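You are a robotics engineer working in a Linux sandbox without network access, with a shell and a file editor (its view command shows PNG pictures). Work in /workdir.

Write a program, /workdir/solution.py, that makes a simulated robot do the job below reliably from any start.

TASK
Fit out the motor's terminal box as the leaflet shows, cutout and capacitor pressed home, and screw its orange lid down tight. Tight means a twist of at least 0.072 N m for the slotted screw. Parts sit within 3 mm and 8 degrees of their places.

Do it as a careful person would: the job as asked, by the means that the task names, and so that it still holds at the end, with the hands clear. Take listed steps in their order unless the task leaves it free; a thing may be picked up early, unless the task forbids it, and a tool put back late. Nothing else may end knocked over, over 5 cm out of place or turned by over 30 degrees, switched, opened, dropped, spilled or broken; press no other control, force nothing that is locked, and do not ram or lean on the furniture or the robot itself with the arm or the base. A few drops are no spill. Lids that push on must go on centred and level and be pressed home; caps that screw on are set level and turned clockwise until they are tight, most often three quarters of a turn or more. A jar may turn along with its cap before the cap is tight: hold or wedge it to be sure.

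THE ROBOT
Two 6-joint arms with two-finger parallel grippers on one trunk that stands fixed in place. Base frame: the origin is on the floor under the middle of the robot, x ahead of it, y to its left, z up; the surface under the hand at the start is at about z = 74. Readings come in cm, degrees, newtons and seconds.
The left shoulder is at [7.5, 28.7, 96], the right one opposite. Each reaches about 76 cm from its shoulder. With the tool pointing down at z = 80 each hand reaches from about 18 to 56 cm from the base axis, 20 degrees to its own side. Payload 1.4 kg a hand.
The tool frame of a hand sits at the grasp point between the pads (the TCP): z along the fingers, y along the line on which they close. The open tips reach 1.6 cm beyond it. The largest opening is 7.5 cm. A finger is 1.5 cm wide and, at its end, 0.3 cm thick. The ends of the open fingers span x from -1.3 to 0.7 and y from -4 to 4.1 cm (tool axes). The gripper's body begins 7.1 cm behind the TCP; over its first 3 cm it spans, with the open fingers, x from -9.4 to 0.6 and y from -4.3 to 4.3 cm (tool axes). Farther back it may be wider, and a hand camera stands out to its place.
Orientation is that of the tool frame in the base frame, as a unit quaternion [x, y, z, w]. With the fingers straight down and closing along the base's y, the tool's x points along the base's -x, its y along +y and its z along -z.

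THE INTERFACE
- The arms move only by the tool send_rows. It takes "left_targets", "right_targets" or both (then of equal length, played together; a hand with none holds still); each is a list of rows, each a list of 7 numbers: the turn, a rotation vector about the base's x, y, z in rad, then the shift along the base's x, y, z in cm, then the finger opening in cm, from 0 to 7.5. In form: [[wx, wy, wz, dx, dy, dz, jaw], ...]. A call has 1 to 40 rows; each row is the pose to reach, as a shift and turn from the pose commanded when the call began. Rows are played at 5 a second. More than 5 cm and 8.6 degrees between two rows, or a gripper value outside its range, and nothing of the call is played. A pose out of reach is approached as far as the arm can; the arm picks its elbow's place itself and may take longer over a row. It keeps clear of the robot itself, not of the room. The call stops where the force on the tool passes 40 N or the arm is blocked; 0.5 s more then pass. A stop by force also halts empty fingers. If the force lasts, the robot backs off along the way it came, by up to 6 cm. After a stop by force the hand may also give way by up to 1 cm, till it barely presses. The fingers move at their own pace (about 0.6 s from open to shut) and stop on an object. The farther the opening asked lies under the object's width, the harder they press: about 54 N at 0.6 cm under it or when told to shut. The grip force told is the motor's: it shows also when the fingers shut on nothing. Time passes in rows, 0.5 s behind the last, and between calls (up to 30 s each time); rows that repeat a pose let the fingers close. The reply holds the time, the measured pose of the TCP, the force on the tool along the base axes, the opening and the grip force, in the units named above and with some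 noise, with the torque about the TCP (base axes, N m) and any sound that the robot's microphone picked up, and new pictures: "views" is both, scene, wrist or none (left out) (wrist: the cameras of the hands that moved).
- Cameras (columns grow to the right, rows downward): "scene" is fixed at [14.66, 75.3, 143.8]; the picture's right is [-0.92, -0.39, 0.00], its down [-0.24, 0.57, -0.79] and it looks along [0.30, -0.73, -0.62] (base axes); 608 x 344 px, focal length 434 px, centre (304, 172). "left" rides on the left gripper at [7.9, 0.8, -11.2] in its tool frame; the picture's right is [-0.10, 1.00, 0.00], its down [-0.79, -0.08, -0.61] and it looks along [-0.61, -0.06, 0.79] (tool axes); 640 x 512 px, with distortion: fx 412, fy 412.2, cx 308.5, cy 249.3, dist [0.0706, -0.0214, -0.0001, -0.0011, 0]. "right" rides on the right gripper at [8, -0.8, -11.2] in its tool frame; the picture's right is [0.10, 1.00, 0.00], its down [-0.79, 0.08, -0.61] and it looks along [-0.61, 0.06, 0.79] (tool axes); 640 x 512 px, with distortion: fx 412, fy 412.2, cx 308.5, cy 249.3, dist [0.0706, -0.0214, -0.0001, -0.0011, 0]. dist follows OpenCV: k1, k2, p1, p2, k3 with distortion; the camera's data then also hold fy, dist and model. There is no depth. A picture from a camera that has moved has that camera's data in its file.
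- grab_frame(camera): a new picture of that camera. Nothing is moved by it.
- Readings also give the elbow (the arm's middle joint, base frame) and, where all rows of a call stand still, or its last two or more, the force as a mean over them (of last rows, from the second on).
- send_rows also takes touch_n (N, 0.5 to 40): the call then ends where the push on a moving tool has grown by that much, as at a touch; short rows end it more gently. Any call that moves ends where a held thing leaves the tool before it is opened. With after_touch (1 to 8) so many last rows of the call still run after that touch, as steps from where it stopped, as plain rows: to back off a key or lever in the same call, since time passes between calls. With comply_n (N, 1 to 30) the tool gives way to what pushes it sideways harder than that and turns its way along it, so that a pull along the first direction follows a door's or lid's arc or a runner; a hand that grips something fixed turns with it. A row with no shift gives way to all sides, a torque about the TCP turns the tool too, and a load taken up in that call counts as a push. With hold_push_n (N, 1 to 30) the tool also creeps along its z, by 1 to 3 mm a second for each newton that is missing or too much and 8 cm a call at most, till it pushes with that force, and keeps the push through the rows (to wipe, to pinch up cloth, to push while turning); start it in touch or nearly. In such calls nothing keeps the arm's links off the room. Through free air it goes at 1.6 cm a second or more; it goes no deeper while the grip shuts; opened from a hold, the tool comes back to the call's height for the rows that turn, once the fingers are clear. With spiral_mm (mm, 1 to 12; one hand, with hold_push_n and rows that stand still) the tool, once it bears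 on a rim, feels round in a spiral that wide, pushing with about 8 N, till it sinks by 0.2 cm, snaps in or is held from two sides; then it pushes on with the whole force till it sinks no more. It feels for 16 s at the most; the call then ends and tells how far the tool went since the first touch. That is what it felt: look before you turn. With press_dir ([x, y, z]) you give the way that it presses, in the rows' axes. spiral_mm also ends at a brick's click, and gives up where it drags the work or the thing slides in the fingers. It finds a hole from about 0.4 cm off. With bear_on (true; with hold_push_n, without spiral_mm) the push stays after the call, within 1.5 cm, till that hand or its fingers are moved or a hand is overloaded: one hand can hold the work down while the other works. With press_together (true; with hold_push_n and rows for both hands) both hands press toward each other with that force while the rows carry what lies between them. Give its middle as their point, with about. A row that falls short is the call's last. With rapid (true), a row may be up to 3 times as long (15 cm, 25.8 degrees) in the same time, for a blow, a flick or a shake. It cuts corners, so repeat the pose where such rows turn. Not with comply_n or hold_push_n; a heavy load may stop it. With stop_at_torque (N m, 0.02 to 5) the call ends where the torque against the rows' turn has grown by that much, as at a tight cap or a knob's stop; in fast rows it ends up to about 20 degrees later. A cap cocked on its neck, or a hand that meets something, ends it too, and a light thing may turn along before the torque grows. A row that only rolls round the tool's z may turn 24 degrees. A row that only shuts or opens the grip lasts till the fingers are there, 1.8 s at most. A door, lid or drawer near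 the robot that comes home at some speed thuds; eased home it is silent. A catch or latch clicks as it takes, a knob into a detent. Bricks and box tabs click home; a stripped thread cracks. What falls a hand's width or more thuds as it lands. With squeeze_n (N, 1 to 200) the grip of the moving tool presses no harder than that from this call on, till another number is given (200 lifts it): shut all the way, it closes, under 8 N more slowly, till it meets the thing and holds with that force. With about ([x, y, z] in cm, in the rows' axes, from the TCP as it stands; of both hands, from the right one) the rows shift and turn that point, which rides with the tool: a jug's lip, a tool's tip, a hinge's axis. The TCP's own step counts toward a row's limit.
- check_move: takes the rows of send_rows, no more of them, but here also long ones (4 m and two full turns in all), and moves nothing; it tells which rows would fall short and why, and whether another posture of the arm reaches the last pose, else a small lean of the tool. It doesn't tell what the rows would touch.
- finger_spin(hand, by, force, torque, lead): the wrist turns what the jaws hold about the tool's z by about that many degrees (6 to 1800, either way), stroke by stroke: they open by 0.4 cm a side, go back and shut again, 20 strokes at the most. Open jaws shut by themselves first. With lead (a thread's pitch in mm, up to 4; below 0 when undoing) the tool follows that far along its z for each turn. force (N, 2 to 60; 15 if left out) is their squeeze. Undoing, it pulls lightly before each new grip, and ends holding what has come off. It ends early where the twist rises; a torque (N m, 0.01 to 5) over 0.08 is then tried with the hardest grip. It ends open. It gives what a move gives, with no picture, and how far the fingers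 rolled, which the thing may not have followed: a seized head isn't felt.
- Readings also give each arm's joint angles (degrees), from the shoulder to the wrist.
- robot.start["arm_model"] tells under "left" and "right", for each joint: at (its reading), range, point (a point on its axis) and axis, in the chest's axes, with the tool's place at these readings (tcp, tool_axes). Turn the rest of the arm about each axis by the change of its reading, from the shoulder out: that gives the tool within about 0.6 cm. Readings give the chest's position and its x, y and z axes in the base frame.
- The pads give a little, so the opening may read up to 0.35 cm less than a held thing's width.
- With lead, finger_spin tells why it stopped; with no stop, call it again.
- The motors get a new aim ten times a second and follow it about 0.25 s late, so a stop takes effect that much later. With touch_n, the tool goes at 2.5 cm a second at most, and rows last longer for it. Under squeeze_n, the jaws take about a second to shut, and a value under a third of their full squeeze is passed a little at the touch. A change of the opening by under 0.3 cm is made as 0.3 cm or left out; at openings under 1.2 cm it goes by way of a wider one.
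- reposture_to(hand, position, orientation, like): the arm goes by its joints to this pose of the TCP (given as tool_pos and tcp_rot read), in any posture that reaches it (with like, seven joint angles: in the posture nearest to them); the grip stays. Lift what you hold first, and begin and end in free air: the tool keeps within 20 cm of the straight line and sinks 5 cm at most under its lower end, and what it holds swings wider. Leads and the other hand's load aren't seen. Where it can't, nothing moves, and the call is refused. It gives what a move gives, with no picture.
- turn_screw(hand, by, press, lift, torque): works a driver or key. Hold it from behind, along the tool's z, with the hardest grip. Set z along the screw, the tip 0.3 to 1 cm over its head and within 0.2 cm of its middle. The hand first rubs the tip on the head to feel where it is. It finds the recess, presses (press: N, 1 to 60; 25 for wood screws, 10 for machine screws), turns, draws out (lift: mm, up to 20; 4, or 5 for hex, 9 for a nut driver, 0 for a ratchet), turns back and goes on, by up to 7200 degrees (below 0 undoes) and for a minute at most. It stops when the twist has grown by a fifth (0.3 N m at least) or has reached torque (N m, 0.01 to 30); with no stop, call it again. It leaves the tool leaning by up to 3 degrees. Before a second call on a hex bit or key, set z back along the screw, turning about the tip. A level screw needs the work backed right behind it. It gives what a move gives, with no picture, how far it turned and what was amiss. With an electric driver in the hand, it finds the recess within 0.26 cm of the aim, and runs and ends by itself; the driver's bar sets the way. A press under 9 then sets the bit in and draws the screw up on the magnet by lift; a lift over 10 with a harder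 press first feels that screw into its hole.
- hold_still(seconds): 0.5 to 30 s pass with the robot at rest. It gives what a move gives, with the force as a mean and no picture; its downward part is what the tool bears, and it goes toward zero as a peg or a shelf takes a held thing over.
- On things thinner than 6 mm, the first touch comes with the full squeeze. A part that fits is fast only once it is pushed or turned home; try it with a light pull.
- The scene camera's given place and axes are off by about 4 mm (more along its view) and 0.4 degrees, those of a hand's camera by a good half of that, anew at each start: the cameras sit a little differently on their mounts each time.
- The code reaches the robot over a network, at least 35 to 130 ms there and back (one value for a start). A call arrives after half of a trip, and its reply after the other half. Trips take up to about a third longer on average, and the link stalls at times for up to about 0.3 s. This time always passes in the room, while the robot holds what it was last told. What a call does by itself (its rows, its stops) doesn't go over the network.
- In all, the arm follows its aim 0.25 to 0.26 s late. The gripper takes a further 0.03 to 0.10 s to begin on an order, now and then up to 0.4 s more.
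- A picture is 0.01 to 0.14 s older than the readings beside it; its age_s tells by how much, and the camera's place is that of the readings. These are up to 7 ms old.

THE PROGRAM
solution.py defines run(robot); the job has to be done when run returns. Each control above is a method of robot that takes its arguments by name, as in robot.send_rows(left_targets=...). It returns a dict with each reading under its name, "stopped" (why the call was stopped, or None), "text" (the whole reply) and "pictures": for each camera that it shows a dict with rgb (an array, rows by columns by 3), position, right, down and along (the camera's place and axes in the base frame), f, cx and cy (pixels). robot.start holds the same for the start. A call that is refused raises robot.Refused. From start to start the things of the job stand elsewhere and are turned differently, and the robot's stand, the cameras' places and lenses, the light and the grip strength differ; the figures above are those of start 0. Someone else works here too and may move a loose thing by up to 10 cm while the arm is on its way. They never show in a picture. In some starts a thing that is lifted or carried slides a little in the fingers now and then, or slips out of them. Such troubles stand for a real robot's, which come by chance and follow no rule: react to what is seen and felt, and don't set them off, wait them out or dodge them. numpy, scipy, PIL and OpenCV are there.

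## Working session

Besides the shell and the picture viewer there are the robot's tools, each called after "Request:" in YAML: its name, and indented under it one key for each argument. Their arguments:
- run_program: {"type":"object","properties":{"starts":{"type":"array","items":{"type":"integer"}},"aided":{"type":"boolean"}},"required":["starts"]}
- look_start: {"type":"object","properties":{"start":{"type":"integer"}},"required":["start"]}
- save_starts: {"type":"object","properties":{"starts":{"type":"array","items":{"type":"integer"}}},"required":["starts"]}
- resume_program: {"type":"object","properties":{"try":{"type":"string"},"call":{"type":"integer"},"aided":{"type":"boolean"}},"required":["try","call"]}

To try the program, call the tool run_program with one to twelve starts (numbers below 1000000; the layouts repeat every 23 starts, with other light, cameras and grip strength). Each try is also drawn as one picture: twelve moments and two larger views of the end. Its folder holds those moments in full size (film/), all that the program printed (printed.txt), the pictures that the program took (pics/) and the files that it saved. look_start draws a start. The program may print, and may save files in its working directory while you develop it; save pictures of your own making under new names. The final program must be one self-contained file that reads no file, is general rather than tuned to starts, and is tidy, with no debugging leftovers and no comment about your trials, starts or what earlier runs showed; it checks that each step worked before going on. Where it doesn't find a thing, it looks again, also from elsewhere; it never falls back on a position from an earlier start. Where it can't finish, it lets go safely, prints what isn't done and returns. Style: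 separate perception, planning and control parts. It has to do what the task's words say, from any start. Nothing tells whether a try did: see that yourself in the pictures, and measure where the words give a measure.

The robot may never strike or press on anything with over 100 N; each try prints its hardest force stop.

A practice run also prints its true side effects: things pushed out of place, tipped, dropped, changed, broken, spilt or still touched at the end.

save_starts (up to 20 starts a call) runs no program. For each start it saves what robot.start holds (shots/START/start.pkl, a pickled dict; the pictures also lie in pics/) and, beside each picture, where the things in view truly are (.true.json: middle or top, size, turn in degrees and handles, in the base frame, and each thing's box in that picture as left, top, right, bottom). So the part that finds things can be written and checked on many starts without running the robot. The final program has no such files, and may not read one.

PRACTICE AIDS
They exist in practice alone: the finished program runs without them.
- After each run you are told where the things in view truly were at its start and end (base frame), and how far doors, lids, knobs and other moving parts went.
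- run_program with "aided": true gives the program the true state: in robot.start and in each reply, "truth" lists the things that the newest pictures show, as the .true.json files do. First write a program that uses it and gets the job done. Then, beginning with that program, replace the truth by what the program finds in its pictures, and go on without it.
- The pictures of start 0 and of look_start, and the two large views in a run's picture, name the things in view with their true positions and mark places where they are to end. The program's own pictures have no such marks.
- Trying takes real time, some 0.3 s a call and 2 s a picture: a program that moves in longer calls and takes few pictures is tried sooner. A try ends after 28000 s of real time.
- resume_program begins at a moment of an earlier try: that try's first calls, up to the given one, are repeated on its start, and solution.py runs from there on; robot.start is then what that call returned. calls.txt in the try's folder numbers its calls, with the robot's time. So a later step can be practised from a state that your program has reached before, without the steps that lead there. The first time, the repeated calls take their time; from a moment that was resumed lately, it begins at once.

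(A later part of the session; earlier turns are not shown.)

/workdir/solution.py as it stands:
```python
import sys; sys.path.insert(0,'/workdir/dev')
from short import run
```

```bash
cd /workdir; cat dev/full.py dev/short.py; cat tools/build.py; cat src/00_header.txt
```

```text
import builtins, io
LOG=open('log.txt','w',buffering=1); say=builtins.print
def logprint(*a,**k):
    k.pop('file',None); k.pop('flush',None); say(*a,file=LOG,**k)
from tracer import *
import tracer, harness
for m in (lib,tracer,harness): m.print=logprint
print=logprint
def stamp(): return f'[{S.spy.n} t={S.spy.t:.0f}]'
def near(part,p):
    t=sorted(S.spy.true(KEY[part]),key=lambda t:np.linalg.norm(np.array(t['centre'][:2])-p[:2]))
    return t and (np.round(t[0]['centre'],1).tolist(),t[0]['tilt'],t[0]['yaw'])
after(Hand,'dip',lambda r,h,p,hi,lo:None)
def on_plan(mv,c,th,goals):
    if mv is None: return print(stamp(),'PLAN none',th.part.name,th.pose[:2,3])
    T=th.pose@mv.tool
    print(stamp(),'PLAN',th.part.name,th.pose[:2,3],'rest',th.rest,f'score {th.score:.2f}',mv.hand,'final' if mv.final else f'stop {mv.target.pose[:2,3]}',f'lean {lean(T)} cost {mv.cost:.1f}',f'ASKEW tilt {np.degrees(np.arcsin(T[2,1])):.0f} yaw {wrap(heading(T[:3,1])-heading((th.pose@inverse(mv.grip))[:3,1])):.0f} o {mv.opening:.1f}' if mv.askew else '','true',near(th.part,th.pose[:3,3]))
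after(Fitter,'plan',on_plan)
def on_tips(r,v,t):
    print('  tips',None if r is None else apply(inverse(v.tool),[r[:3,3]])[0])
    save_overlay(f'{S.spy.n}_tips',v,[(t.part.shape,t.pose if r is None else r)],t.pose[:3,3],160,3)
after(lib,'find_at_fingertips',on_tips)
after(Fitter,'target',lambda r,c,mv,g:print('  grip change',tw(c.load.grip@inverse(mv.grip))[:3].round(),(c.load.grip-mv.grip)[:3,3],'goal' if r else 'NO GOAL'))
after(Fitter,'centre_capacitor',lambda r,c,s:print(stamp(),'centred'))
after(Fitter,'put_down',lambda r,c,s=None:print(stamp(),'put down',c.loose[-1].pose[:2,3]))
after(Fitter,'press_home',lambda r,c,p,s:print(stamp(),'pressed',r))
after(Workcell,'inspect',lambda r,c,t:r or print(stamp(),'LOST',t.part.name,t.pose[:2,3],near(t.part,t.pose[:3,3])))
after(Workcell,'take_stock',lambda r,c,g,w:print(stamp(),'stock',[(t.part.name[-5:],t.pose[:2,3].round().tolist()) for t in r]))
after(Covering,'set_on',lambda r,A,t:print('  on',tw(inverse(A.site.pose@A.seat)@A.hand.pose@A.load.grip)))
after(Covering,'offset',lambda r,A:print('  lid off',r))
def on_seated(r,v,part,pose,screens):
    print(stamp(),'seated',None if r is None else tw(inverse(pose)@r),truth(part))
    save_overlay(f'{S.spy.n}_seated',v,[(part.shape,pose if r is None else r)],pose[:3,3],200,2)
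after(lib,'find_seated',on_seated)
def on_side(r,v,lid):
    print(stamp(),'lid_on_box',None if r is None else tw(r),truth(LID)); save_overlay(f'{S.spy.n}_side',v,[(LID.shape,lid)]+([(WALLS,lid@inverse(r))] if r is not None else []))
after(lib,'lid_on_box',on_side)
def on_head(r,v,hole,scr):
    print(stamp(),'head',r,truth(SCREW)); save_overlay(f'{S.spy.n}_head',v,[(HEAD,hole@shift(z=r or 0))],hole[:3,3],120,3)
after(lib,'head_height',on_head)
after(Driver,'take_hold',lambda r,d:print(f' {S.spy.n} hold',d.miss(),d.hand.opening,f'{d.site.fit.share:.2f}',end=''))
after(Driver,'stroke',lambda r,d:print(' ->',r,[(t[2],int(t[4])) for t in truth(SCREW)]))
after(lib,'plan_strokes',lambda r,*a:print(stamp(),'STROKES',r and (r[0],5*len(r[1]),lean(r[1][0]))))
after(Hand,'look',lambda v,h:setattr(v,'call',S.spy.n))
REC=open('records.pkl','wb')
def record(name):
    f=getattr(lib,name)
    def g(*a):
        b=io.BytesIO(); Light(b).dump((a,S.spy.truth)); pickle.dump((name,S.spy.n,b.getvalue()),REC); REC.flush()
        return f(*a)
    setattr(lib,name,g)
for _n in ('find_at_fingertips','lid_on_box','find_seated','head_height','find_again','fit_held'): record(_n)
TROUBLES=[]
_init=Trouble.__init__
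def tinit(s,*a):
    _init(s,*a); print(stamp(),'TROUBLE',*a); TROUBLES.append(f'{S.spy.n}:{str(a[0])[:44]}')
    if hasattr(S,'view'): cv2.imwrite(f'{S.spy.n}_trouble.jpg',S.view.rgb[...,::-1])
Trouble.__init__=tinit
def checkpoint(c,spy,name):
    c.truth=[t for t in [*getattr(c,'truth',[]),*spy.all.values()] if name=='survey' or 'motor' in t['name']]
    if name!='survey': c.views=list(c.lenses().values()); c.sightings={}
    dump(c,spy,name)
def run(robot,stop=99):
    try:
        spy,c=revive(robot); out=[]; t0=time.process_time()
        for k,(name,step,needed) in enumerate(c.steps()):
            if k<c.done or k>=stop: continue
            print(stamp(),'=====',name)
            try: step(); out.append(f'{k}:{spy.t:.0f}')
            except Trouble as e:
                out.append(f'FAIL {name}: {e}'); c.withdraw()
                if needed: break
            c.done=k+1; checkpoint(c,spy,'survey' if k==0 else f's{k}')
        c.withdraw()
    except Exception: say(traceback.format_exc(limit=-3))
    say(' '.join(out),f'cpu {time.process_time()-t0:.0f}'); say(len(TROUBLES),TROUBLES[:8]); spy.save()
from full import *
def few(self, degrees):
    self.site.sight(); self.commands = self.site.pose @ self.tools
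    for _ in range(4): self.stroke()
    return True
Driver.tighten=few
_hh=lib.head_height
lib.head_height=lambda *a:(_hh(*a),0.0)[1]
import glob,sys
src=open('/workdir/src/00_header.txt').read()+''.join(open(f).read() for f in sorted(glob.glob('/workdir/src/*.py')))
open(sys.argv[1] if len(sys.argv)>1 else '/workdir/solution.py','w').write(src)
print(len(src.splitlines()),'lines')
"""Fits out a motor's terminal box as its leaflet shows, and screws the lid down.

The terminal block goes onto its pegs, the thermal cutout into its socket, the capacitor into its clips and the
grommet into the notch; then the lid is set on and its four screws are turned tight with the fingertips.

The file has five parts: geometry, models of the things, perception, planning, and control with the job's steps.
"""
```

Request:
run_program:
  starts: [24,30,31,34,37,38,40,41,43,44,45,48]
  aided: true

```text
start 24: the program ran to its end; ended at 1394 s after 721 calls; force stops 0; side effects: none; picture: runs/064_start24/film.png
truly, at the start (base frame, cm): terminal block middle [44.2, 11.0, 74.7], turned 164.0 degrees; cable grommet middle [33.9, 17.0, 74.9], turned -128.0 degrees; hooded box lid middle [55.5, -29.0, 75.7], turned -15.0 degrees; thermal cutout middle [41.8, 15.8, 74.9], turned 120.0 degrees; run capacitor middle [54.6, 12.2, 75.5], turned 17.0 degrees; slotted screw middle [40.0, -4.2, 74.3], turned 103.0 degrees; slotted screw middle [34.6, 3.1, 74.3], turned 158.0 degrees; slotted screw middle [30.1, -29.0, 74.4], turned 37.0 degrees; slotted screw middle [30.6, -12.5, 74.3], turned -106.0 degrees; open pump motor middle [50.5, -5.9, 81.3], turned -90.0 degrees; blue wound pole middle [40.1, -50.0, 76.8], turned 0.0 degrees; flat screwdriver middle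 [60.0, 18.2, 85.3], turned -86.0 degrees; blue wound pole middle [47.1, -50.0, 76.8], turned 0.0 degrees
truly, at the end (base frame, cm): hooded box lid middle [50.5, -5.0, 89.9], turned 90.0 degrees; slotted screw middle [46.2, -10.5, 88.8], turned -42.0 degrees; slotted screw middle [46.2, 0.5, 88.8], turned -98.0 degrees; blue wound pole middle [40.1, -50.0, 76.8], turned 0.0 degrees; yellow wound pole middle [40.1, -57.0, 76.8], turned 0.0 degrees; red wound pole middle [40.1, -64.0, 76.8], turned 0.0 degrees; blue wound pole middle [47.1, -50.0, 76.8], turned 0.0 degrees; yellow wound pole middle [47.1, -57.0, 76.8], turned 0.0 degrees; cross screwdriver middle [57.7, -50.5, 84.8], turned -107.0 degrees; red wound pole middle [47.1, -64.0, 76.8], turned 0.0 degrees
0:137 1:200 2:330 3:453 4:554 5:638 6:694 7:744 8:862 9:1031 10:1140 11:1205 12:1313 13:1386 cpu 156
2 ['317:stopped in row 5 (right hand): the held thin', '426:stopped in row 11 (right hand): the held thi']

start 30: the program ran to its end; ended at 1946 s after 1061 calls; force stops 0; side effects: none; picture: runs/064_start30/film.png
truly, at the start (base frame, cm): terminal block middle [30.6, 14.9, 74.7], turned 70.0 degrees; cable grommet middle [50.1, 32.8, 74.9], turned 165.0 degrees; hooded box lid middle [62.8, -10.1, 75.7], turned 179.0 degrees; thermal cutout middle [31.6, 22.6, 74.9], turned 141.0 degrees; run capacitor middle [37.4, 18.3, 75.5], turned 121.0 degrees; slotted screw middle [38.4, 11.5, 74.4], turned 169.0 degrees; slotted screw middle [49.9, -14.9, 74.4], turned 124.0 degrees; slotted screw middle [30.3, 2.0, 74.4], turned 146.0 degrees; slotted screw middle [33.5, 7.5, 74.3], turned 54.0 degrees; open pump motor middle [50.5, 19.1, 81.3], turned -90.0 degrees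; blue wound pole middle [40.1, -25.0, 76.8], turned 0.0 degrees; blue wound pole middle [47.1, -25.0, 76.8], turned 0.0 degrees; yellow wound pole middle [40.1, -32.0, 76.8], turned 0.0 degrees; cross screwdriver middle [57.7, -25.5, 84.8], turned -107.0 degrees; yellow wound pole middle [47.1, -32.0, 76.8], turned 0.0 degrees; flat screwdriver middle [60.0, 43.2, 85.3], turned -86.0 degrees
truly, at the end (base frame, cm): terminal block middle [47.5, 22.2, 87.1], turned 90.0 degrees; thermal cutout middle [47.5, 17.2, 87.5], turned 90.0 degrees; run capacitor middle [51.3, 20.0, 88.2], turned -90.0 degrees; slotted screw middle [46.2, 25.4, 89.0], turned 101.0 degrees; slotted screw middle [46.3, 14.4, 88.9], turned 44.0 degrees; red wound pole middle [40.1, -39.0, 76.8], turned 0.0 degrees; yellow wound pole middle [40.1, -32.0, 76.8], turned 0.0 degrees; red wound pole middle [47.1, -39.0, 76.8], turned 0.0 degrees; blue wound pole middle [40.1, -25.0, 76.8], turned 0.0 degrees; slot wedge middle [39.4, -70.0, 77.1], turned 0.0 degrees; flat screwdriver middle [60.0, 43.2, 85.3], turned -86.0 degrees; yellow wound pole middle [47.1, -32.0, 76.8], turned 0.0 degrees
0:161 1:219 2:277 3:379 4:454 5:574 6:821 7:941 FAIL set screw 3: the screw lies where it cannot be gripped FAIL set screw 4: the screw lies where it cannot be gripped 10:1891 FAIL tighten the screw in hole 4: there is no screw in this hole FAIL tighten the screw in hole 2: the box does not look as expected FAIL tighten the screw in hole 3: there is no screw in this hole cpu 263
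13 ['370:the screw is not in its place', '565:the screw does not go in', '776:the screw does not go in', '866:stopped in row 1 (left hand): the held thing', '944:the screw lies where it cannot be gripped', '966:the screw is no longer where it was', '986:the screw lies where it cannot be gripped', '1030:there is no screw in this hole']

start 31: the program ran to its end; ended at 457 s after 235 calls; force stops 0; side effects: none; picture: runs/064_start31/film.png
truly, at the start (base frame, cm): terminal block middle [31.6, -6.8, 74.7], turned -145.0 degrees; cable grommet middle [60.0, 1.9, 74.9], turned 178.0 degrees; hooded box lid middle [61.6, -16.4, 75.7], turned -84.0 degrees; thermal cutout middle [50.6, -11.9, 74.9], turned -173.0 degrees; run capacitor middle [40.2, 28.7, 75.5], turned 174.0 degrees; slotted screw middle [35.5, -17.5, 74.3], turned 179.0 degrees; slotted screw middle [34.4, 7.3, 74.3], turned 72.0 degrees; slotted screw middle [36.1, -11.1, 74.4], turned 18.0 degrees; slotted screw middle [50.4, -19.6, 74.3], turned -171.0 degrees; yellow wound pole middle [40.1, -47.0, 76.8], turned 0.0 degrees; blue wound pole middle [40.1, -40.0, 76.8], turned 0.0 degrees; red wound pole middle [40.1, -54.0, 76.8], turned 0.0 degrees; yellow wound pole middle [47.1, -47.0, 76.8], turned 0.0 degrees; open pump motor middle [50.5, 4.1, 81.3], turned -90.0 degrees; blue wound pole middle [47.1, -40.0, 76.8], turned 0.0 degrees; red wound pole middle [47.1, -54.0, 76.8], turned 0.0 degrees
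truly, at the end (base frame, cm): terminal block middle [47.5, 7.2, 87.1], turned -90.0 degrees; cable grommet middle [60.0, 1.9, 74.9], turned 178.0 degrees; hooded box lid middle [60.6, -10.9, 75.7], turned -84.0 degrees; thermal cutout middle [47.5, 2.3, 87.5], turned 90.0 degrees; run capacitor middle [51.3, 5.0, 88.2], turned -90.0 degrees; slotted screw middle [35.5, -17.5, 74.3], turned 179.0 degrees; slotted screw middle [36.1, -11.1, 74.4], turned 18.0 degrees; yellow wound pole middle [40.1, -47.0, 76.8], turned 0.0 degrees; blue wound pole middle [40.1, -40.0, 76.8], turned 0.0 degrees; red wound pole middle [40.1, -54.0, 76.8], turned 0.0 degrees; yellow wound pole middle [47.1, -47.0, 76.8], turned 0.0 degrees; blue wound pole middle [47.1, -40.0, 76.8], turned 0.0 degrees; red wound pole middle [47.1, -54.0, 76.8], turned 0.0 degrees; cross screwdriver middle [57.7, -40.5, 84.8], turned -107.0 degrees
0:140 1:194 2:290 3:389 FAIL fit the grommet: the grommet lies where it cannot be gripped cpu 64
1 ['231:the grommet lies where it cannot be gripped']

start 34: the program ran to its end; ended at 727 s after 330 calls; force stops 0; side effects: none; picture: runs/064_start34/film.png
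truly, at the start (base frame, cm): terminal block middle [29.9, -23.6, 74.7], turned -5.0 degrees; cable grommet middle [17.5, -27.0, 74.9], turned -173.0 degrees; hooded box lid middle [32.4, -48.5, 75.7], turned 57.0 degrees; thermal cutout middle [53.6, 0.1, 74.9], turned -57.0 degrees; run capacitor middle [54.2, -8.4, 75.5], turned 170.0 degrees; slotted screw middle [34.7, -10.8, 74.3], turned 75.0 degrees; open pump motor middle [42.1, -29.3, 81.3], turned -135.0 degrees; cross screwdriver middle [15.7, -65.9, 84.8], turned -152.0 degrees; blue wound pole middle [3.6, -53.1, 76.8], turned -45.0 degrees; blue wound pole middle [8.6, -58.1, 76.8], turned -45.0 degrees; flat screwdriver middle [65.9, -18.9, 85.3], turned -131.0 degrees; leaflet middle [57.2, -54.4, 87.3], turned -127.0 degrees
truly, at the end (base frame, cm): terminal block middle [42.2, -24.9, 87.1], turned -135.0 degrees; cable grommet middle [17.5, -27.0, 74.9], turned -173.0 degrees; hooded box lid middle [32.4, -48.5, 75.7], turned 57.0 degrees; thermal cutout middle [38.8, -28.5, 87.5], turned -136.0 degrees; run capacitor middle [43.4, -29.2, 88.2], turned -136.0 degrees; slotted screw middle [17.1, -36.5, 74.3], turned 92.0 degrees; slotted screw middle [48.3, -41.5, 74.4], turned -111.0 degrees; cross screwdriver middle [15.7, -65.9, 84.8], turned -152.0 degrees; blue wound pole middle [8.6, -58.1, 76.8], turned -45.0 degrees; blue wound pole middle [3.6, -53.1, 76.8], turned -45.0 degrees; yellow wound pole middle [3.6, -63.0, 76.8], turned -45.0 degrees; yellow wound pole middle [-1.3, -58.1, 76.8], turned -45.0 degrees; open pump motor middle [42.2, -29.3, 81.3], turned -135.0 degrees; red wound pole middle [-1.3, -68.0, 76.8], turned -45.0 degrees; insulating disc middle [8.8, -72.5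, 74.9], turned -135.0 degrees; red wound pole middle [-6.3, -63.0, 76.8], turned -45.0 degrees
0:137 1:216 2:371 3:425 FAIL fit the grommet: stopped in row 10 (right hand): the arm was blocked; the commanded pose is now the measured one cpu 136
12 ['238:the grommet is no longer where it was', "239:a pose was out of the right arm's reach", '244:the grommet is no longer where it was', "245:a pose was out of the right arm's reach", '258:stopped in row 11 (right hand): the arm was ', '270:stopped in row 6 (right hand): the arm was b', '276:the grommet is no longer where it was', "277:a pose was out of the right arm's reach"]

start 37: the program ran to its end; ended at 1810 s after 979 calls; force stops 0; side effects: none; picture: runs/064_start37/film.png
truly, at the start (base frame, cm): terminal block middle [39.1, -17.1, 74.7], turned -164.0 degrees; cable grommet middle [49.1, -1.3, 74.9], turned 93.0 degrees; hooded box lid middle [32.3, -64.1, 75.7], turned 88.0 degrees; thermal cutout middle [32.2, -11.6, 74.9], turned -178.0 degrees; run capacitor middle [58.9, -9.7, 75.5], turned -83.0 degrees; slotted screw middle [44.0, -11.1, 74.4], turned 70.0 degrees; slotted screw middle [47.1, -42.2, 74.4], turned 73.0 degrees; slotted screw middle [33.1, -24.1, 74.4], turned -21.0 degrees; slotted screw middle [30.4, -21.4, 74.3], turned 102.0 degrees; cross screwdriver middle [15.7, -65.9, 84.8], turned -152.0 degrees; open pump motor middle [42.1, -29.3, 81.3], turned -135.0 degrees; blue wound pole middle [8.6, -58.1, 76.8], turned -45.0 degrees; leaflet middle [65.8, -49.8, 87.3], turned -117.0 degrees; insulating disc middle [8.8, -72.5, 74.9], turned -135.0 degrees
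truly, at the end (base frame, cm): terminal block middle [42.3, -25.0, 87.1], turned 45.0 degrees; hooded box lid middle [42.8, -28.7, 90.1], turned -135.0 degrees; slotted screw middle [49.6, -26.9, 88.8], turned 161.0 degrees; slotted screw middle [42.0, -35.6, 88.9], turned -170.0 degrees; slotted screw middle [36.7, -7.0, 74.3], turned -130.0 degrees; cross screwdriver middle [15.7, -65.9, 84.8], turned -152.0 degrees; blue wound pole middle [8.6, -58.1, 76.8], turned -45.0 degrees; blue wound pole middle [3.6, -53.1, 76.8], turned -45.0 degrees; yellow wound pole middle [3.6, -63.0, 76.8], turned -45.0 degrees; yellow wound pole middle [-1.3, -58.1, 76.8], turned -45.0 degrees; open pump motor middle [42.2, -29.3, 81.3], turned -135.0 degrees; red wound pole middle [-1.3, -68.0, 76.8], turned -45.0 degrees; insulating disc middle [8.8, -72.5, 74.9], turned -135.0 degrees; red wound pole middle [-6.3, -63.0, 76.8], turned -45.0 degrees
0:138 1:245 2:283 3:405 4:453 5:510 6:576 7:718 8:935 9:1197 10:1318 FAIL tighten the screw in hole 4: a screw's head cannot be gripped FAIL tighten the screw in hole 2: a screw's head cannot be gripped 13:1804 cpu 241
15 ['436:the screw is not in the fingers as it should', '473:the screw is not in the fingers as it should', '478:the screw is not in the fingers as it should', '535:the screw is not in the fingers as it should', '540:the screw is not in the fingers as it should', '568:the box does not look as expected', '593:stopped in row 2 (right hand): the held thin', "720:a screw's head cannot be gripped"]

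start 38: the program ran to its end; ended at 1319 s after 622 calls; force stops 0; side effects: none; picture: runs/064_start38/film.png
truly, at the start (base frame, cm): terminal block middle [38.5, 4.1, 74.7], turned -163.0 degrees; cable grommet middle [36.3, -21.7, 74.9], turned -35.0 degrees; hooded box lid middle [48.7, -30.4, 75.7], turned 70.0 degrees; thermal cutout middle [45.4, 31.3, 74.9], turned 167.0 degrees; run capacitor middle [48.4, 23.8, 75.5], turned 89.0 degrees; slotted screw middle [38.6, 17.4, 74.4], turned 5.0 degrees; slotted screw middle [39.5, -3.4, 74.3], turned 166.0 degrees; slotted screw middle [37.8, -8.3, 74.3], turned 160.0 degrees; slotted screw middle [29.9, -2.7, 74.3], turned 136.0 degrees; open pump motor middle [50.5, -0.9, 81.3], turned -90.0 degrees; flat screwdriver middle [60.0, 23.2, 85.3], turned -86.0 degrees
truly, at the end (base frame, cm): hooded box lid middle [50.4, 0.0, 89.9], turned -90.0 degrees; slotted screw middle [46.2, -5.5, 88.8], turned -33.0 degrees; slotted screw middle [46.2, 5.5, 88.8], turned -98.0 degrees; slotted screw middle [54.8, -5.5, 88.9], turned 122.0 degrees; slotted screw middle [54.8, 5.5, 88.9], turned 21.0 degrees; blue wound pole middle [40.1, -45.0, 76.8], turned 0.0 degrees; yellow wound pole middle [40.1, -52.0, 76.8], turned 0.0 degrees; red wound pole middle [40.1, -59.0, 76.8], turned 0.0 degrees; blue wound pole middle [47.1, -45.0, 76.8], turned 0.0 degrees; yellow wound pole middle [47.1, -52.0, 76.8], turned 0.0 degrees; red wound pole middle [47.1, -59.0, 76.8], turned 0.0 degrees; cross screwdriver middle [57.7, -45.5, 84.8], turned -107.0 degrees
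0:133 1:202 2:263 3:391 4:450 5:514 6:591 7:664 8:789 9:909 10:1036 11:1109 12:1233 13:1308 cpu 171
1 ['431:the fingers did not close on the screw as th']

start 40: the program ran to its end; ended at 1409 s after 675 calls; force stops 0; side effects: none; picture: runs/064_start40/film.png
truly, at the start (base frame, cm): terminal block middle [31.7, 24.0, 74.7], turned -136.0 degrees; cable grommet middle [50.4, 28.9, 74.9], turned 2.0 degrees; hooded box lid middle [66.9, -28.8, 75.7], turned 102.0 degrees; thermal cutout middle [59.2, 31.0, 74.9], turned -147.0 degrees; run capacitor middle [43.8, 25.1, 75.5], turned -155.0 degrees; slotted screw middle [30.3, -16.9, 74.4], turned -95.0 degrees; slotted screw middle [41.0, 11.1, 74.4], turned 87.0 degrees; slotted screw middle [37.0, -22.4, 74.3], turned 58.0 degrees; slotted screw middle [40.0, -33.2, 74.4], turned 178.0 degrees; open pump motor middle [50.5, -0.9, 81.3], turned -90.0 degrees; flat screwdriver middle [60.0, 23.2, 85.3], turned -86.0 degrees; blue wound pole middle [40.1, -45.0, 76.8], turned 0.0 degrees
truly, at the end (base frame, cm): cable grommet middle [50.5, -6.3, 87.6], turned -90.0 degrees; hooded box lid middle [50.5, 0.0, 89.9], turned -90.0 degrees; slotted screw middle [54.9, -5.5, 88.9], turned 68.0 degrees; slotted screw middle [46.3, -5.5, 88.8], turned 24.0 degrees; slotted screw middle [46.2, 5.5, 88.8], turned -65.0 degrees; blue wound pole middle [40.1, -45.0, 76.8], turned 0.0 degrees; yellow wound pole middle [40.1, -52.0, 76.8], turned 0.0 degrees; red wound pole middle [40.1, -59.0, 76.8], turned 0.0 degrees; blue wound pole middle [47.1, -45.0, 76.8], turned 0.0 degrees; yellow wound pole middle [47.1, -52.0, 76.8], turned 0.0 degrees; red wound pole middle [47.1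, -59.0, 76.8], turned 0.0 degrees; cross screwdriver middle [57.7, -45.5, 84.8], turned -107.0 degrees
0:139 1:205 2:273 3:383 4:490 5:614 6:668 7:772 8:944 FAIL set screw 4: the screw lies where it cannot be gripped 10:1213 FAIL tighten the screw in hole 4: there is no screw in this hole 12:1328 13:1398 cpu 181
6 ['425:stopped in row 2 (right hand): the held thin', '504:the fingers did not close on the screw as th', '520:the fingers did not close on the screw as th', '539:the fingers did not close on the screw as th', '554:the screw lies where it cannot be gripped', '597:there is no screw in this hole']

start 41: the program ran to its end; ended at 1548 s after 735 calls; force stops 0; side effects: none; picture: runs/064_start41/film.png
truly, at the start (base frame, cm): terminal block middle [57.9, 21.3, 74.7], turned -31.0 degrees; cable grommet middle [35.1, 32.0, 74.9], turned -118.0 degrees; hooded box lid middle [50.8, -0.2, 75.7], turned 178.0 degrees; thermal cutout middle [33.2, 42.8, 74.9], turned 54.0 degrees; run capacitor middle [40.8, 55.2, 75.5], turned -69.0 degrees; slotted screw middle [26.8, 9.2, 74.3], turned -85.0 degrees; slotted screw middle [32.6, 3.8, 74.4], turned 27.0 degrees; slotted screw middle [23.3, 4.0, 74.3], turned 101.0 degrees; yellow wound pole middle [42.1, -27.0, 76.8], turned 0.0 degrees; red wound pole middle [42.1, -34.0, 76.8], turned 0.0 degrees; yellow wound pole middle [35.1, -27.0, 76.8], turned 0.0 degrees; red wound pole middle [35.1, -34.0, 76.8], turned 0.0 degrees; blue wound pole middle [42.1, -20.0, 76.8], turned 0.0 degrees; blue wound pole middle [35.1, -20.0, 76.8], turned 0.0 degrees; cross screwdriver middle [52.7, -20.5, 84.8], turned -107.0 degrees; insulating disc middle [52.5, -30.0, 74.9], turned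 -90.0 degrees
truly, at the end (base frame, cm): cable grommet middle [45.5, 18.8, 87.6], turned 90.0 degrees; hooded box lid middle [45.5, 25.0, 89.9], turned 90.0 degrees; slotted screw middle [49.8, 19.5, 88.9], turned 102.0 degrees; slotted screw middle [49.8, 30.5, 88.9], turned 15.0 degrees; red wound pole middle [35.1, -34.0, 76.8], turned 0.0 degrees; slot wedge middle [34.5, -65.0, 77.1], turned 0.0 degrees; flat screwdriver middle [55.0, 48.2, 85.3], turned -86.0 degrees; yellow wound pole middle [35.1, -27.0, 76.8], turned 0.0 degrees; red wound pole middle [42.1, -34.0, 76.8], turned 0.0 degrees; slot wedge middle [39.5, -65.0, 77.1], turned 0.0 degrees; open pump motor middle [45.5, 24.1, 81.3], turned -90.0 degrees; yellow wound pole middle [42.1, -27.0, 76.8], turned 0.0 degrees; blue wound pole middle [35.1, -20.0, 76.8], turned 0.0 degrees
0:141 1:274 2:330 3:395 4:473 5:784 6:884 7:936 8:993 9:1104 10:1211 11:1314 12:1423 13:1536 cpu 162
2 ['308:the lid does not go onto the box', '356:the lid does not go onto the box']

start 43: the program ran to its end; ended at 1254 s after 642 calls; force stops 0; side effects: none; picture: runs/064_start43/film.png
truly, at the start (base frame, cm): terminal block middle [39.8, 12.9, 74.7], turned -81.0 degrees; cable grommet middle [59.8, -4.4, 74.9], turned 72.0 degrees; hooded box lid middle [57.7, -26.1, 75.7], turned -112.0 degrees; thermal cutout middle [40.0, 21.8, 74.9], turned 87.0 degrees; run capacitor middle [36.2, 32.7, 75.5], turned 91.0 degrees; slotted screw middle [38.6, -5.2, 74.3], turned -112.0 degrees; slotted screw middle [35.5, 16.4, 74.3], turned 128.0 degrees; slotted screw middle [52.9, -15.9, 74.4], turned -14.0 degrees; slotted screw middle [33.1, -4.2, 74.4], turned 161.0 degrees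; blue wound pole middle [40.1, -40.0, 76.8], turned 0.0 degrees; yellow wound pole middle [40.1, -47.0, 76.8], turned 0.0 degrees; red wound pole middle [40.1, -54.0, 76.8], turned 0.0 degrees; blue wound pole middle [47.1, -40.0, 76.8], turned 0.0 degrees; yellow wound pole middle [47.1, -47.0, 76.8], turned 0.0 degrees; cross screwdriver middle [57.7, -40.5, 84.8], turned -107.0 degrees; red wound pole middle [47.1, -54.0, 76.8], turned 0.0 degrees
truly, at the end (base frame, cm): cable grommet middle [50.5, -1.2, 87.6], turned -90.0 degrees; hooded box lid middle [50.5, 5.0, 89.9], turned -90.0 degrees; slotted screw middle [46.2, -0.5, 88.8], turned -57.0 degrees; slotted screw middle [46.2, 10.5, 88.8], turned 145.0 degrees; yellow wound pole middle [40.1, -47.0, 76.8], turned 0.0 degrees; red wound pole middle [40.1, -54.0, 76.8], turned 0.0 degrees; blue wound pole middle [40.1, -40.0, 76.8], turned 0.0 degrees; yellow wound pole middle [47.1, -47.0, 76.8], turned 0.0 degrees; red wound pole middle [47.1, -54.0, 76.8], turned 0.0 degrees; blue wound pole middle [47.1, -40.0, 76.8], turned 0.0 degrees; cross screwdriver middle [57.7, -40.5, 84.8], turned -107.0 degrees
0:134 1:226 2:292 3:342 4:485 5:602 6:661 7:711 8:763 9:864 10:978 11:1046 12:1166 13:1243 cpu 151
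1 ['209:the grommet is no longer where it was']

start 44: the program ran to its end; ended at 1414 s after 723 calls; force stops 0; side effects: none; picture: runs/064_start44/film.png
truly, at the start (base frame, cm): terminal block middle [35.3, -4.7, 74.7], turned 57.0 degrees; cable grommet middle [60.9, -0.5, 74.9], turned -66.0 degrees; hooded box lid middle [53.5, -24.4, 75.7], turned 87.0 degrees; thermal cutout middle [44.0, 25.9, 74.9], turned -80.0 degrees; run capacitor middle [36.7, 2.8, 75.5], turned -24.0 degrees; slotted screw middle [50.6, 20.2, 74.3], turned 167.0 degrees; slotted screw middle [48.7, -13.8, 74.4], turned 91.0 degrees; slotted screw middle [35.9, -10.8, 74.3], turned 177.0 degrees; slotted screw middle [52.6, -9.1, 74.4], turned 43.0 degrees; open pump motor middle [50.5, 4.1, 81.3], turned -90.0 degrees; blue wound pole middle [40.1, -40.0, 76.8], turned 0.0 degrees; blue wound pole middle [47.1, -40.0, 76.8], turned 0.0 degrees; cross screwdriver middle [57.7, -40.5, 84.8], turned -107.0 degrees; flat screwdriver middle [60.0, 28.2, 85.3], turned -86.0 degrees; yellow wound pole middle [40.1, -47.0, 76.8], turned 0.0 degrees; yellow wound pole middle [47.1, -47.0, 76.8], turned 0.0 degrees
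truly, at the end (base frame, cm): hooded box lid middle [50.5, 5.0, 89.9], turned -90.0 degrees; slotted screw middle [54.8, 10.5, 88.9], turned -65.0 degrees; slotted screw middle [46.2, -0.5, 88.8], turned 35.0 degrees; slotted screw middle [46.2, 10.5, 88.8], turned 83.0 degrees; slotted screw middle [54.8, -0.5, 88.9], turned 83.0 degrees; yellow wound pole middle [40.1, -47.0, 76.8], turned 0.0 degrees; blue wound pole middle [40.1, -40.0, 76.8], turned 0.0 degrees; red wound pole middle [40.1, -54.0, 76.8], turned 0.0 degrees; yellow wound pole middle [47.1, -47.0, 76.8], turned 0.0 degrees; blue wound pole middle [47.1, -40.0, 76.8], turned 0.0 degrees; red wound pole middle [47.1, -54.0, 76.8], turned 0.0 degrees; cross screwdriver middle [57.7, -40.5, 84.8], turned -107.0 degrees
0:143 1:200 2:272 3:368 4:470 5:649 6:720 7:782 8:925 9:1006 10:1124 11:1191 12:1317 13:1405 cpu 148
2 ['196:stopped in row 2 (left hand): the arm was bl', '198:the capacitor has not snapped home']

start 45: the program ran to its end; ended at 996 s after 578 calls; force stops 0; side effects: none; picture: runs/064_start45/film.png
truly, at the start (base frame, cm): terminal block middle [43.9, -11.1, 74.7], turned -20.0 degrees; cable grommet middle [53.3, -11.6, 74.9], turned 101.0 degrees; hooded box lid middle [28.4, -50.5, 75.7], turned 144.0 degrees; thermal cutout middle [36.7, -26.1, 74.9], turned -82.0 degrees; run capacitor middle [59.0, -4.7, 75.5], turned -169.0 degrees; slotted screw middle [38.2, -58.8, 74.4], turned 141.0 degrees; slotted screw middle [24.7, -27.0, 74.3], turned 79.0 degrees; slotted screw middle [28.6, -38.2, 74.3], turned -151.0 degrees; open pump motor middle [42.1, -36.3, 81.3], turned -135.0 degrees; flat screwdriver middle [65.9, -26.0, 85.3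], turned -131.0 degrees
truly, at the end (base frame, cm): terminal block middle [49.8, 2.3, 74.7], turned -119.0 degrees; cable grommet middle [53.3, -11.6, 74.9], turned 101.0 degrees; hooded box lid middle [28.4, -50.5, 75.7], turned 144.0 degrees; thermal cutout middle [36.7, -26.1, 74.9], turned -82.0 degrees; run capacitor middle [59.0, -4.7, 75.5], turned -169.0 degrees; slotted screw middle [38.2, -58.8, 74.4], turned 141.0 degrees; slotted screw middle [46.5, -46.6, 74.4], turned 169.0 degrees; cross screwdriver middle [15.7, -73.0, 84.8], turned -152.0 degrees; open pump motor middle [42.1, -36.3, 81.3], turned -135.0 degrees
0:95 FAIL fit the terminal block: the terminal block lies where it cannot be gripped cpu 143
4 ['186:the terminal block does not get any nearer t', '374:the terminal block does not get any nearer t', '525:the terminal block does not get any nearer t', '574:the terminal block lies where it cannot be g']

start 48: the program ran to its end; ended at 1407 s after 759 calls; force stops 0; side effects: none; picture: runs/064_start48/film.png
truly, at the start (base frame, cm): terminal block middle [21.0, 62.3, 74.7], turned 24.0 degrees; cable grommet middle [11.7, 60.5, 74.9], turned 143.0 degrees; hooded box lid middle [52.4, 33.7, 75.7], turned 117.0 degrees; thermal cutout middle [-6.1, 60.1, 74.9], turned 122.0 degrees; run capacitor middle [5.4, 62.4, 75.5], turned -120.0 degrees; slotted screw middle [27.1, 24.7, 74.4], turned -153.0 degrees; open pump motor middle [29.3, 49.2, 81.3], turned -45.0 degrees; flat screwdriver middle [18.9, 72.9, 85.3], turned -41.0 degrees; red wound pole middle [63.0, 0.8, 76.8], turned 45.0 degrees; yellow wound pole middle [58.1, 5.8, 76.8], turned 45.0 degrees; leaflet middle [51.3, 69.9, 87.3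], turned -34.0 degrees; blue wound pole middle [53.1, 10.7, 76.8], turned 45.0 degrees
truly, at the end (base frame, cm): cable grommet middle [33.0, 45.4, 87.6], turned 135.0 degrees; hooded box lid middle [28.6, 49.8, 89.9], turned 135.0 degrees; slotted screw middle [27.8, 56.8, 88.9], turned -6.0 degrees; slotted screw middle [39.5, 48.4, 74.3], turned -128.0 degrees; open pump motor middle [29.3, 49.2, 81.3], turned -45.0 degrees; flat screwdriver middle [18.9, 72.9, 85.3], turned -41.0 degrees; leaflet middle [51.3, 69.9, 87.3], turned -34.0 degrees
0:125 1:224 2:270 3:327 4:372 5:434 6:550 7:663 8:790 9:889 10:996 11:1100 12:1199 FAIL tighten the screw in hole 3: a screw's head cannot be gripped cpu 178
5 ['402:the screw is not in the fingers as it should', "648:a screw's head cannot be gripped", "684:a screw's head cannot be gripped", "720:a screw's head cannot be gripped", "756:a screw's head cannot be gripped"]
```

```bash
cd /workdir; cut -c1-200 runs/064_start30/log.txt | grep -v " aim \|bear\| hold \|lid off" | sed -n '/set screw 1/,$p' | head -150
```

```text
[314 t=574] ===== set screw 1
[318 t=586] PLAN screw [38.71 10.98] rest 0 score 0.81 left stop [30.57 -7.99] lean 0 cost 14.0  true ([38.4, 11.5, 74.4], 79, 169.0)
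 again [ 0.08  0.37 -0.07 -0.04]
  tips [0.4  0.49 1.01]
  tips [-0.03  0.52  1.01]
picked screw left w1.8 lean 0/0 cost 14.0 [-0.1   0.55  1.15] [-0.05  0.5   0.96] 1.73
  grip change [-0. -0. -1.] [ 0.05 -0.05 -0.19] goal
[336 t=633] put down [30.62 -8.12]
[338 t=635] PLAN screw [30.77 -7.85] rest 0 score 1.00 left final lean -34 cost 8.9  true ([31.3, -8.3, 74.3], 80, -114.0)
 again [-0.24 -0.42  0.14 -1.07]
  tips [1.08 0.22 0.54]
  tips [-0.   -0.04  1.29]
picked screw left w0.92 lean -34/45 cost 8.9 [ 0.03 -0.    1.37] [-0.07  0.02  1.48] 0.75
  grip change [-0.  0. -0.] [-0.11  0.02  0.11] goal
  [359 t=678.6] heard: thud, thud
[362 t=681] seated None []
[364 t=683] seated None []
[366 t=686] seated [-0.68 -0.23  0.06 -0.42  0.46 -0.2 ] []
[368 t=690] seated None []
[370 t=695] seated None []
[370 t=695] TROUBLE the screw is not in its place
Trying again: the screw is not in its place.
[375 t=705] PLAN screw [30.74  1.66] rest 0 score 0.80 right stop [29.57 -7.99] lean 4 cost 13.0  true ([30.3, 2.0, 74.4], 79, 146.0)
 again [ 0.05  0.3   0.28 -0.33]
  tips [ 0.29 -0.11  1.07]
  tips [0.02 0.05 1.05]
picked screw right w0.92 lean 4/4 cost 13.0 [ 0.06 -0.    1.29] [0.01 0.03 0.97] 0.78
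  grip change [-0.  0.  0.] [-0.05  0.03 -0.32] goal
[396 t=757] put down [29.76 -8.06]
[398 t=759] PLAN screw [29.59 -7.87] rest 0 score 1.00 left final lean -34 cost 8.9  true ([30.1, -8.8, 74.3], 80, -7.0)
 again [-0.   -0.54  0.31 -1.22]
  tips [0.84 0.18 0.7 ]
  tips [ 0.16 -0.05  1.18]
  tips [-0.07 -0.08  1.34]
picked screw left w0.92 lean -34/45 cost 8.9 [ 0.03 -0.    1.37] [-0.01 -0.02  1.36] 0.75
  grip change [0. 0. 0.] [-0.04 -0.02 -0.  ] goal
[429 t=821] seated [ 0.16 -0.62  0.05  0.02  0.02 -0.15] [(-4.3, -5.5, 0.4, 0, -34.0)]
CHECKPOINT s6 call 429 t=820.8
[429 t=821] ===== set screw 2
[431 t=825] PLAN screw [ 49.86 -15.86] rest 0 score 0.77 right stop [29.57 -7.99] lean 15 cost 13.4  true ([49.9, -14.9, 74.4], 79, 124.0)
 again [-0.6   0.23  0.31 -0.53]
  tips [-0.32 -0.21  1.04]
  tips [-0.08 -0.04  1.12]
picked screw right w0.92 lean 15/15 cost 13.4 [-0.26 -0.    1.24] [-0.35 -0.    1.55] 0.78
  grip change [-0.  0.  1.] [-0.09 -0.    0.32] goal
[453 t=879] put down [29.68 -8.02]
[455 t=881] PLAN screw [29.63 -7.97] rest 0 score 1.00 left final lean -34 cost 8.9  true ([30.0, -8.6, 74.3], 80, -7.0)
 again [-0.03 -0.51  0.3  -0.49]
  tips [0.61 0.17 0.87]
  tips [-0.07  0.04  1.34]
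picked screw left w0.92 lean -34/45 cost 8.9 [ 0.03 -0.    1.37] [-0.06  0.02  1.35] 0.75
  grip change [-0.  0. -0.] [-0.09  0.02 -0.01] goal
[486 t=941] seated [ 0.75 -0.65  0.03 -0.01 -0.06 -0.17] [(-4.3, 5.5, 0.4, 0, -170.0), (-4.3, -5.5, 0.4, 0, -34.0)]
CHECKPOINT s7 call 486 t=940.9
[486 t=941] ===== set screw 3
[489 t=948] PLAN screw [32.9  7.4] rest 0 score 0.76 left final lean -24 cost 11.1  true ([33.5, 7.5, 74.3], 80, 54.0)
 again [ 0.09 -0.15  0.12 -0.25]
  tips [0.18 0.3  1.13]
  tips [-0.12  0.03  1.27]
picked screw left w0.92 lean -24/55 cost 11.1 [-0.24 -0.    1.34] [-0.15  0.03  1.35] 0.75
  grip change [-0.  0. -0.] [0.09 0.03 0.  ] goal
[565 t=1094] TROUBLE the screw does not go in
Trying again: the screw does not go in.
[575 t=1110] put down [54.83 -1.32]
[577 t=1115] PLAN screw [54.79 -1.72] rest 0 score 1.00 left final lean -29 cost 9.2  true ([55.4, -1.5, 74.3], 80, 27.0)
 again [-0.46  0.01 -0.37 -0.48]
  tips [0.51 0.12 0.96]
  tips [-0.05  0.02  1.28]
  tips [-0.15 -0.07  1.34]
picked screw left w0.92 lean -29/50 cost 9.2 [-0.23 -0.    1.36] [-0.13  0.    1.35] 0.75
  grip change [0. 0. 0.] [ 0.09  0.   -0.01] goal
[776 t=1348] TROUBLE the screw does not go in
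Trying again: the screw does not go in.
[785 t=1362] put down [30.43 -0.08]
[787 t=1365] PLAN screw [30.51  0.04] rest 0 score 1.00 left final lean -34 cost 8.9  true ([30.5, 0.1, 74.3], 80, -63.0)
 again [ 0.47 -0.07 -0.03 -0.38]
  tips [0.95 0.   0.63]
  tips [-0.03 -0.1   1.31]
picked screw left w0.92 lean -34/45 cost 8.9 [ 0.03 -0.    1.37] [-0.02 -0.03  1.26] 0.72
  grip change [0. 0. 0.] [-0.05 -0.03 -0.1 ] goal
  [865 t=1449.7] stopped in row 1 (left hand): the held thing left the tool; the commanded pose is now the measured one
[866 t=1450] TROUBLE stopped in row 1 (left hand): the held thing left the tool; the commanded pose is now the measured one
Trying again: stopped in row 1 (left hand): the held thing left the tool; the commanded pose is now the measured one.
[873 t=1470] stock []
[875 t=1473] stock []
[878 t=1481] stock []
[880 t=1485] stock []
[885 t=1496] stock []
[888 t=1506] stock []
[926 t=1579] stock [('screw', [66.0, -27.0])]
[929 t=1589] PLAN none screw [ 65.87 -27.05]
[931 t=1596] PLAN none screw [ 65.87 -27.05]
[933 t=1600] PLAN none screw [ 65.87 -27.05]
[939 t=1621] PLAN none screw [ 65.87 -27.05]
[944 t=1641] TROUBLE the screw lies where it cannot be gripped
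CHECKPOINT s8 call 948 t=1652.2
[948 t=1652] ===== set screw 4
[951 t=1661] PLAN none screw [ 65.78 -27.04]
[953 t=1666] PLAN none screw [ 65.78 -27.04]
[958 t=1687] PLAN none screw [ 65.78 -27.04]
[960 t=1692] PLAN screw [ 65.78 -27.04] rest 0 score 0.93 right stop [30.57  0.01] lean -58 cost 18.2 ASKEW tilt -53 yaw 49 o 2.7 true ([66.0, -26.7, 74.9], 180, 22.0)
 again None
[966 t=1714] TROUBLE the screw is no longer where it was
Trying again: the screw is no longer where it was.
[970 t=1722] PLAN none screw [ 65.85 -26.79]
[972 t=1726] PLAN none screw [ 65.85 -26.79]
[978 t=1748] PLAN none screw [ 65.85 -26.79]
[981 t=1759] PLAN none screw [ 65.85 -26.79]
[986 t=1778] TROUBLE the screw lies where it cannot be gripped
CHECKPOINT s9 call 990 t=1787.9
[990 t=1788] ===== tighten the screw in hole 1
[990 t=1788] STROKES ('left', 140, -45)
[1030 t=1891] head 0.40346283886917433 [(-4.3, 5.4, 0.4, 0, -169.0), (-4.2, -5.6, 0.3, 0, 134.0)]
CHECKPOINT s10 call 1030 t=1891.1
[1030 t=1891] ===== tighten the screw in hole 4
[1030 t=1891] TROUBLE there is no screw in this hole
CHECKPOINT s11 call 1034 t=1902.5
[1034 t=1902] ===== tighten the screw in hole 2
[1034 t=1902] STROKES ('left', 170, -45)
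[1036 t=1907] TROUBLE the box does not look as expected
Trying again: the box does not look as expected.
[1038 t=1909] STROKES ('left', 170, -45)
[1040 t=1911] TROUBLE the box does not look as expected
Trying again: the box does not look as expected.
[1042 t=1913] STROKES ('left', 170, -45)
[1052 t=1930] TROUBLE the box does not look as expected
Trying again: the box does not look as expected.
[1054 t=1933] STROKES ('left', 170, -45)
[1058 t=1940] TROUBLE the box does not look as expected
CHECKPOINT s12 call 1061 t=1946.0
[1061 t=1946] ===== tighten the screw in hole 3
[1061 t=1946] TROUBLE there is no screw in this hole
CHECKPOINT s13 call 1061 t=1946.0
```

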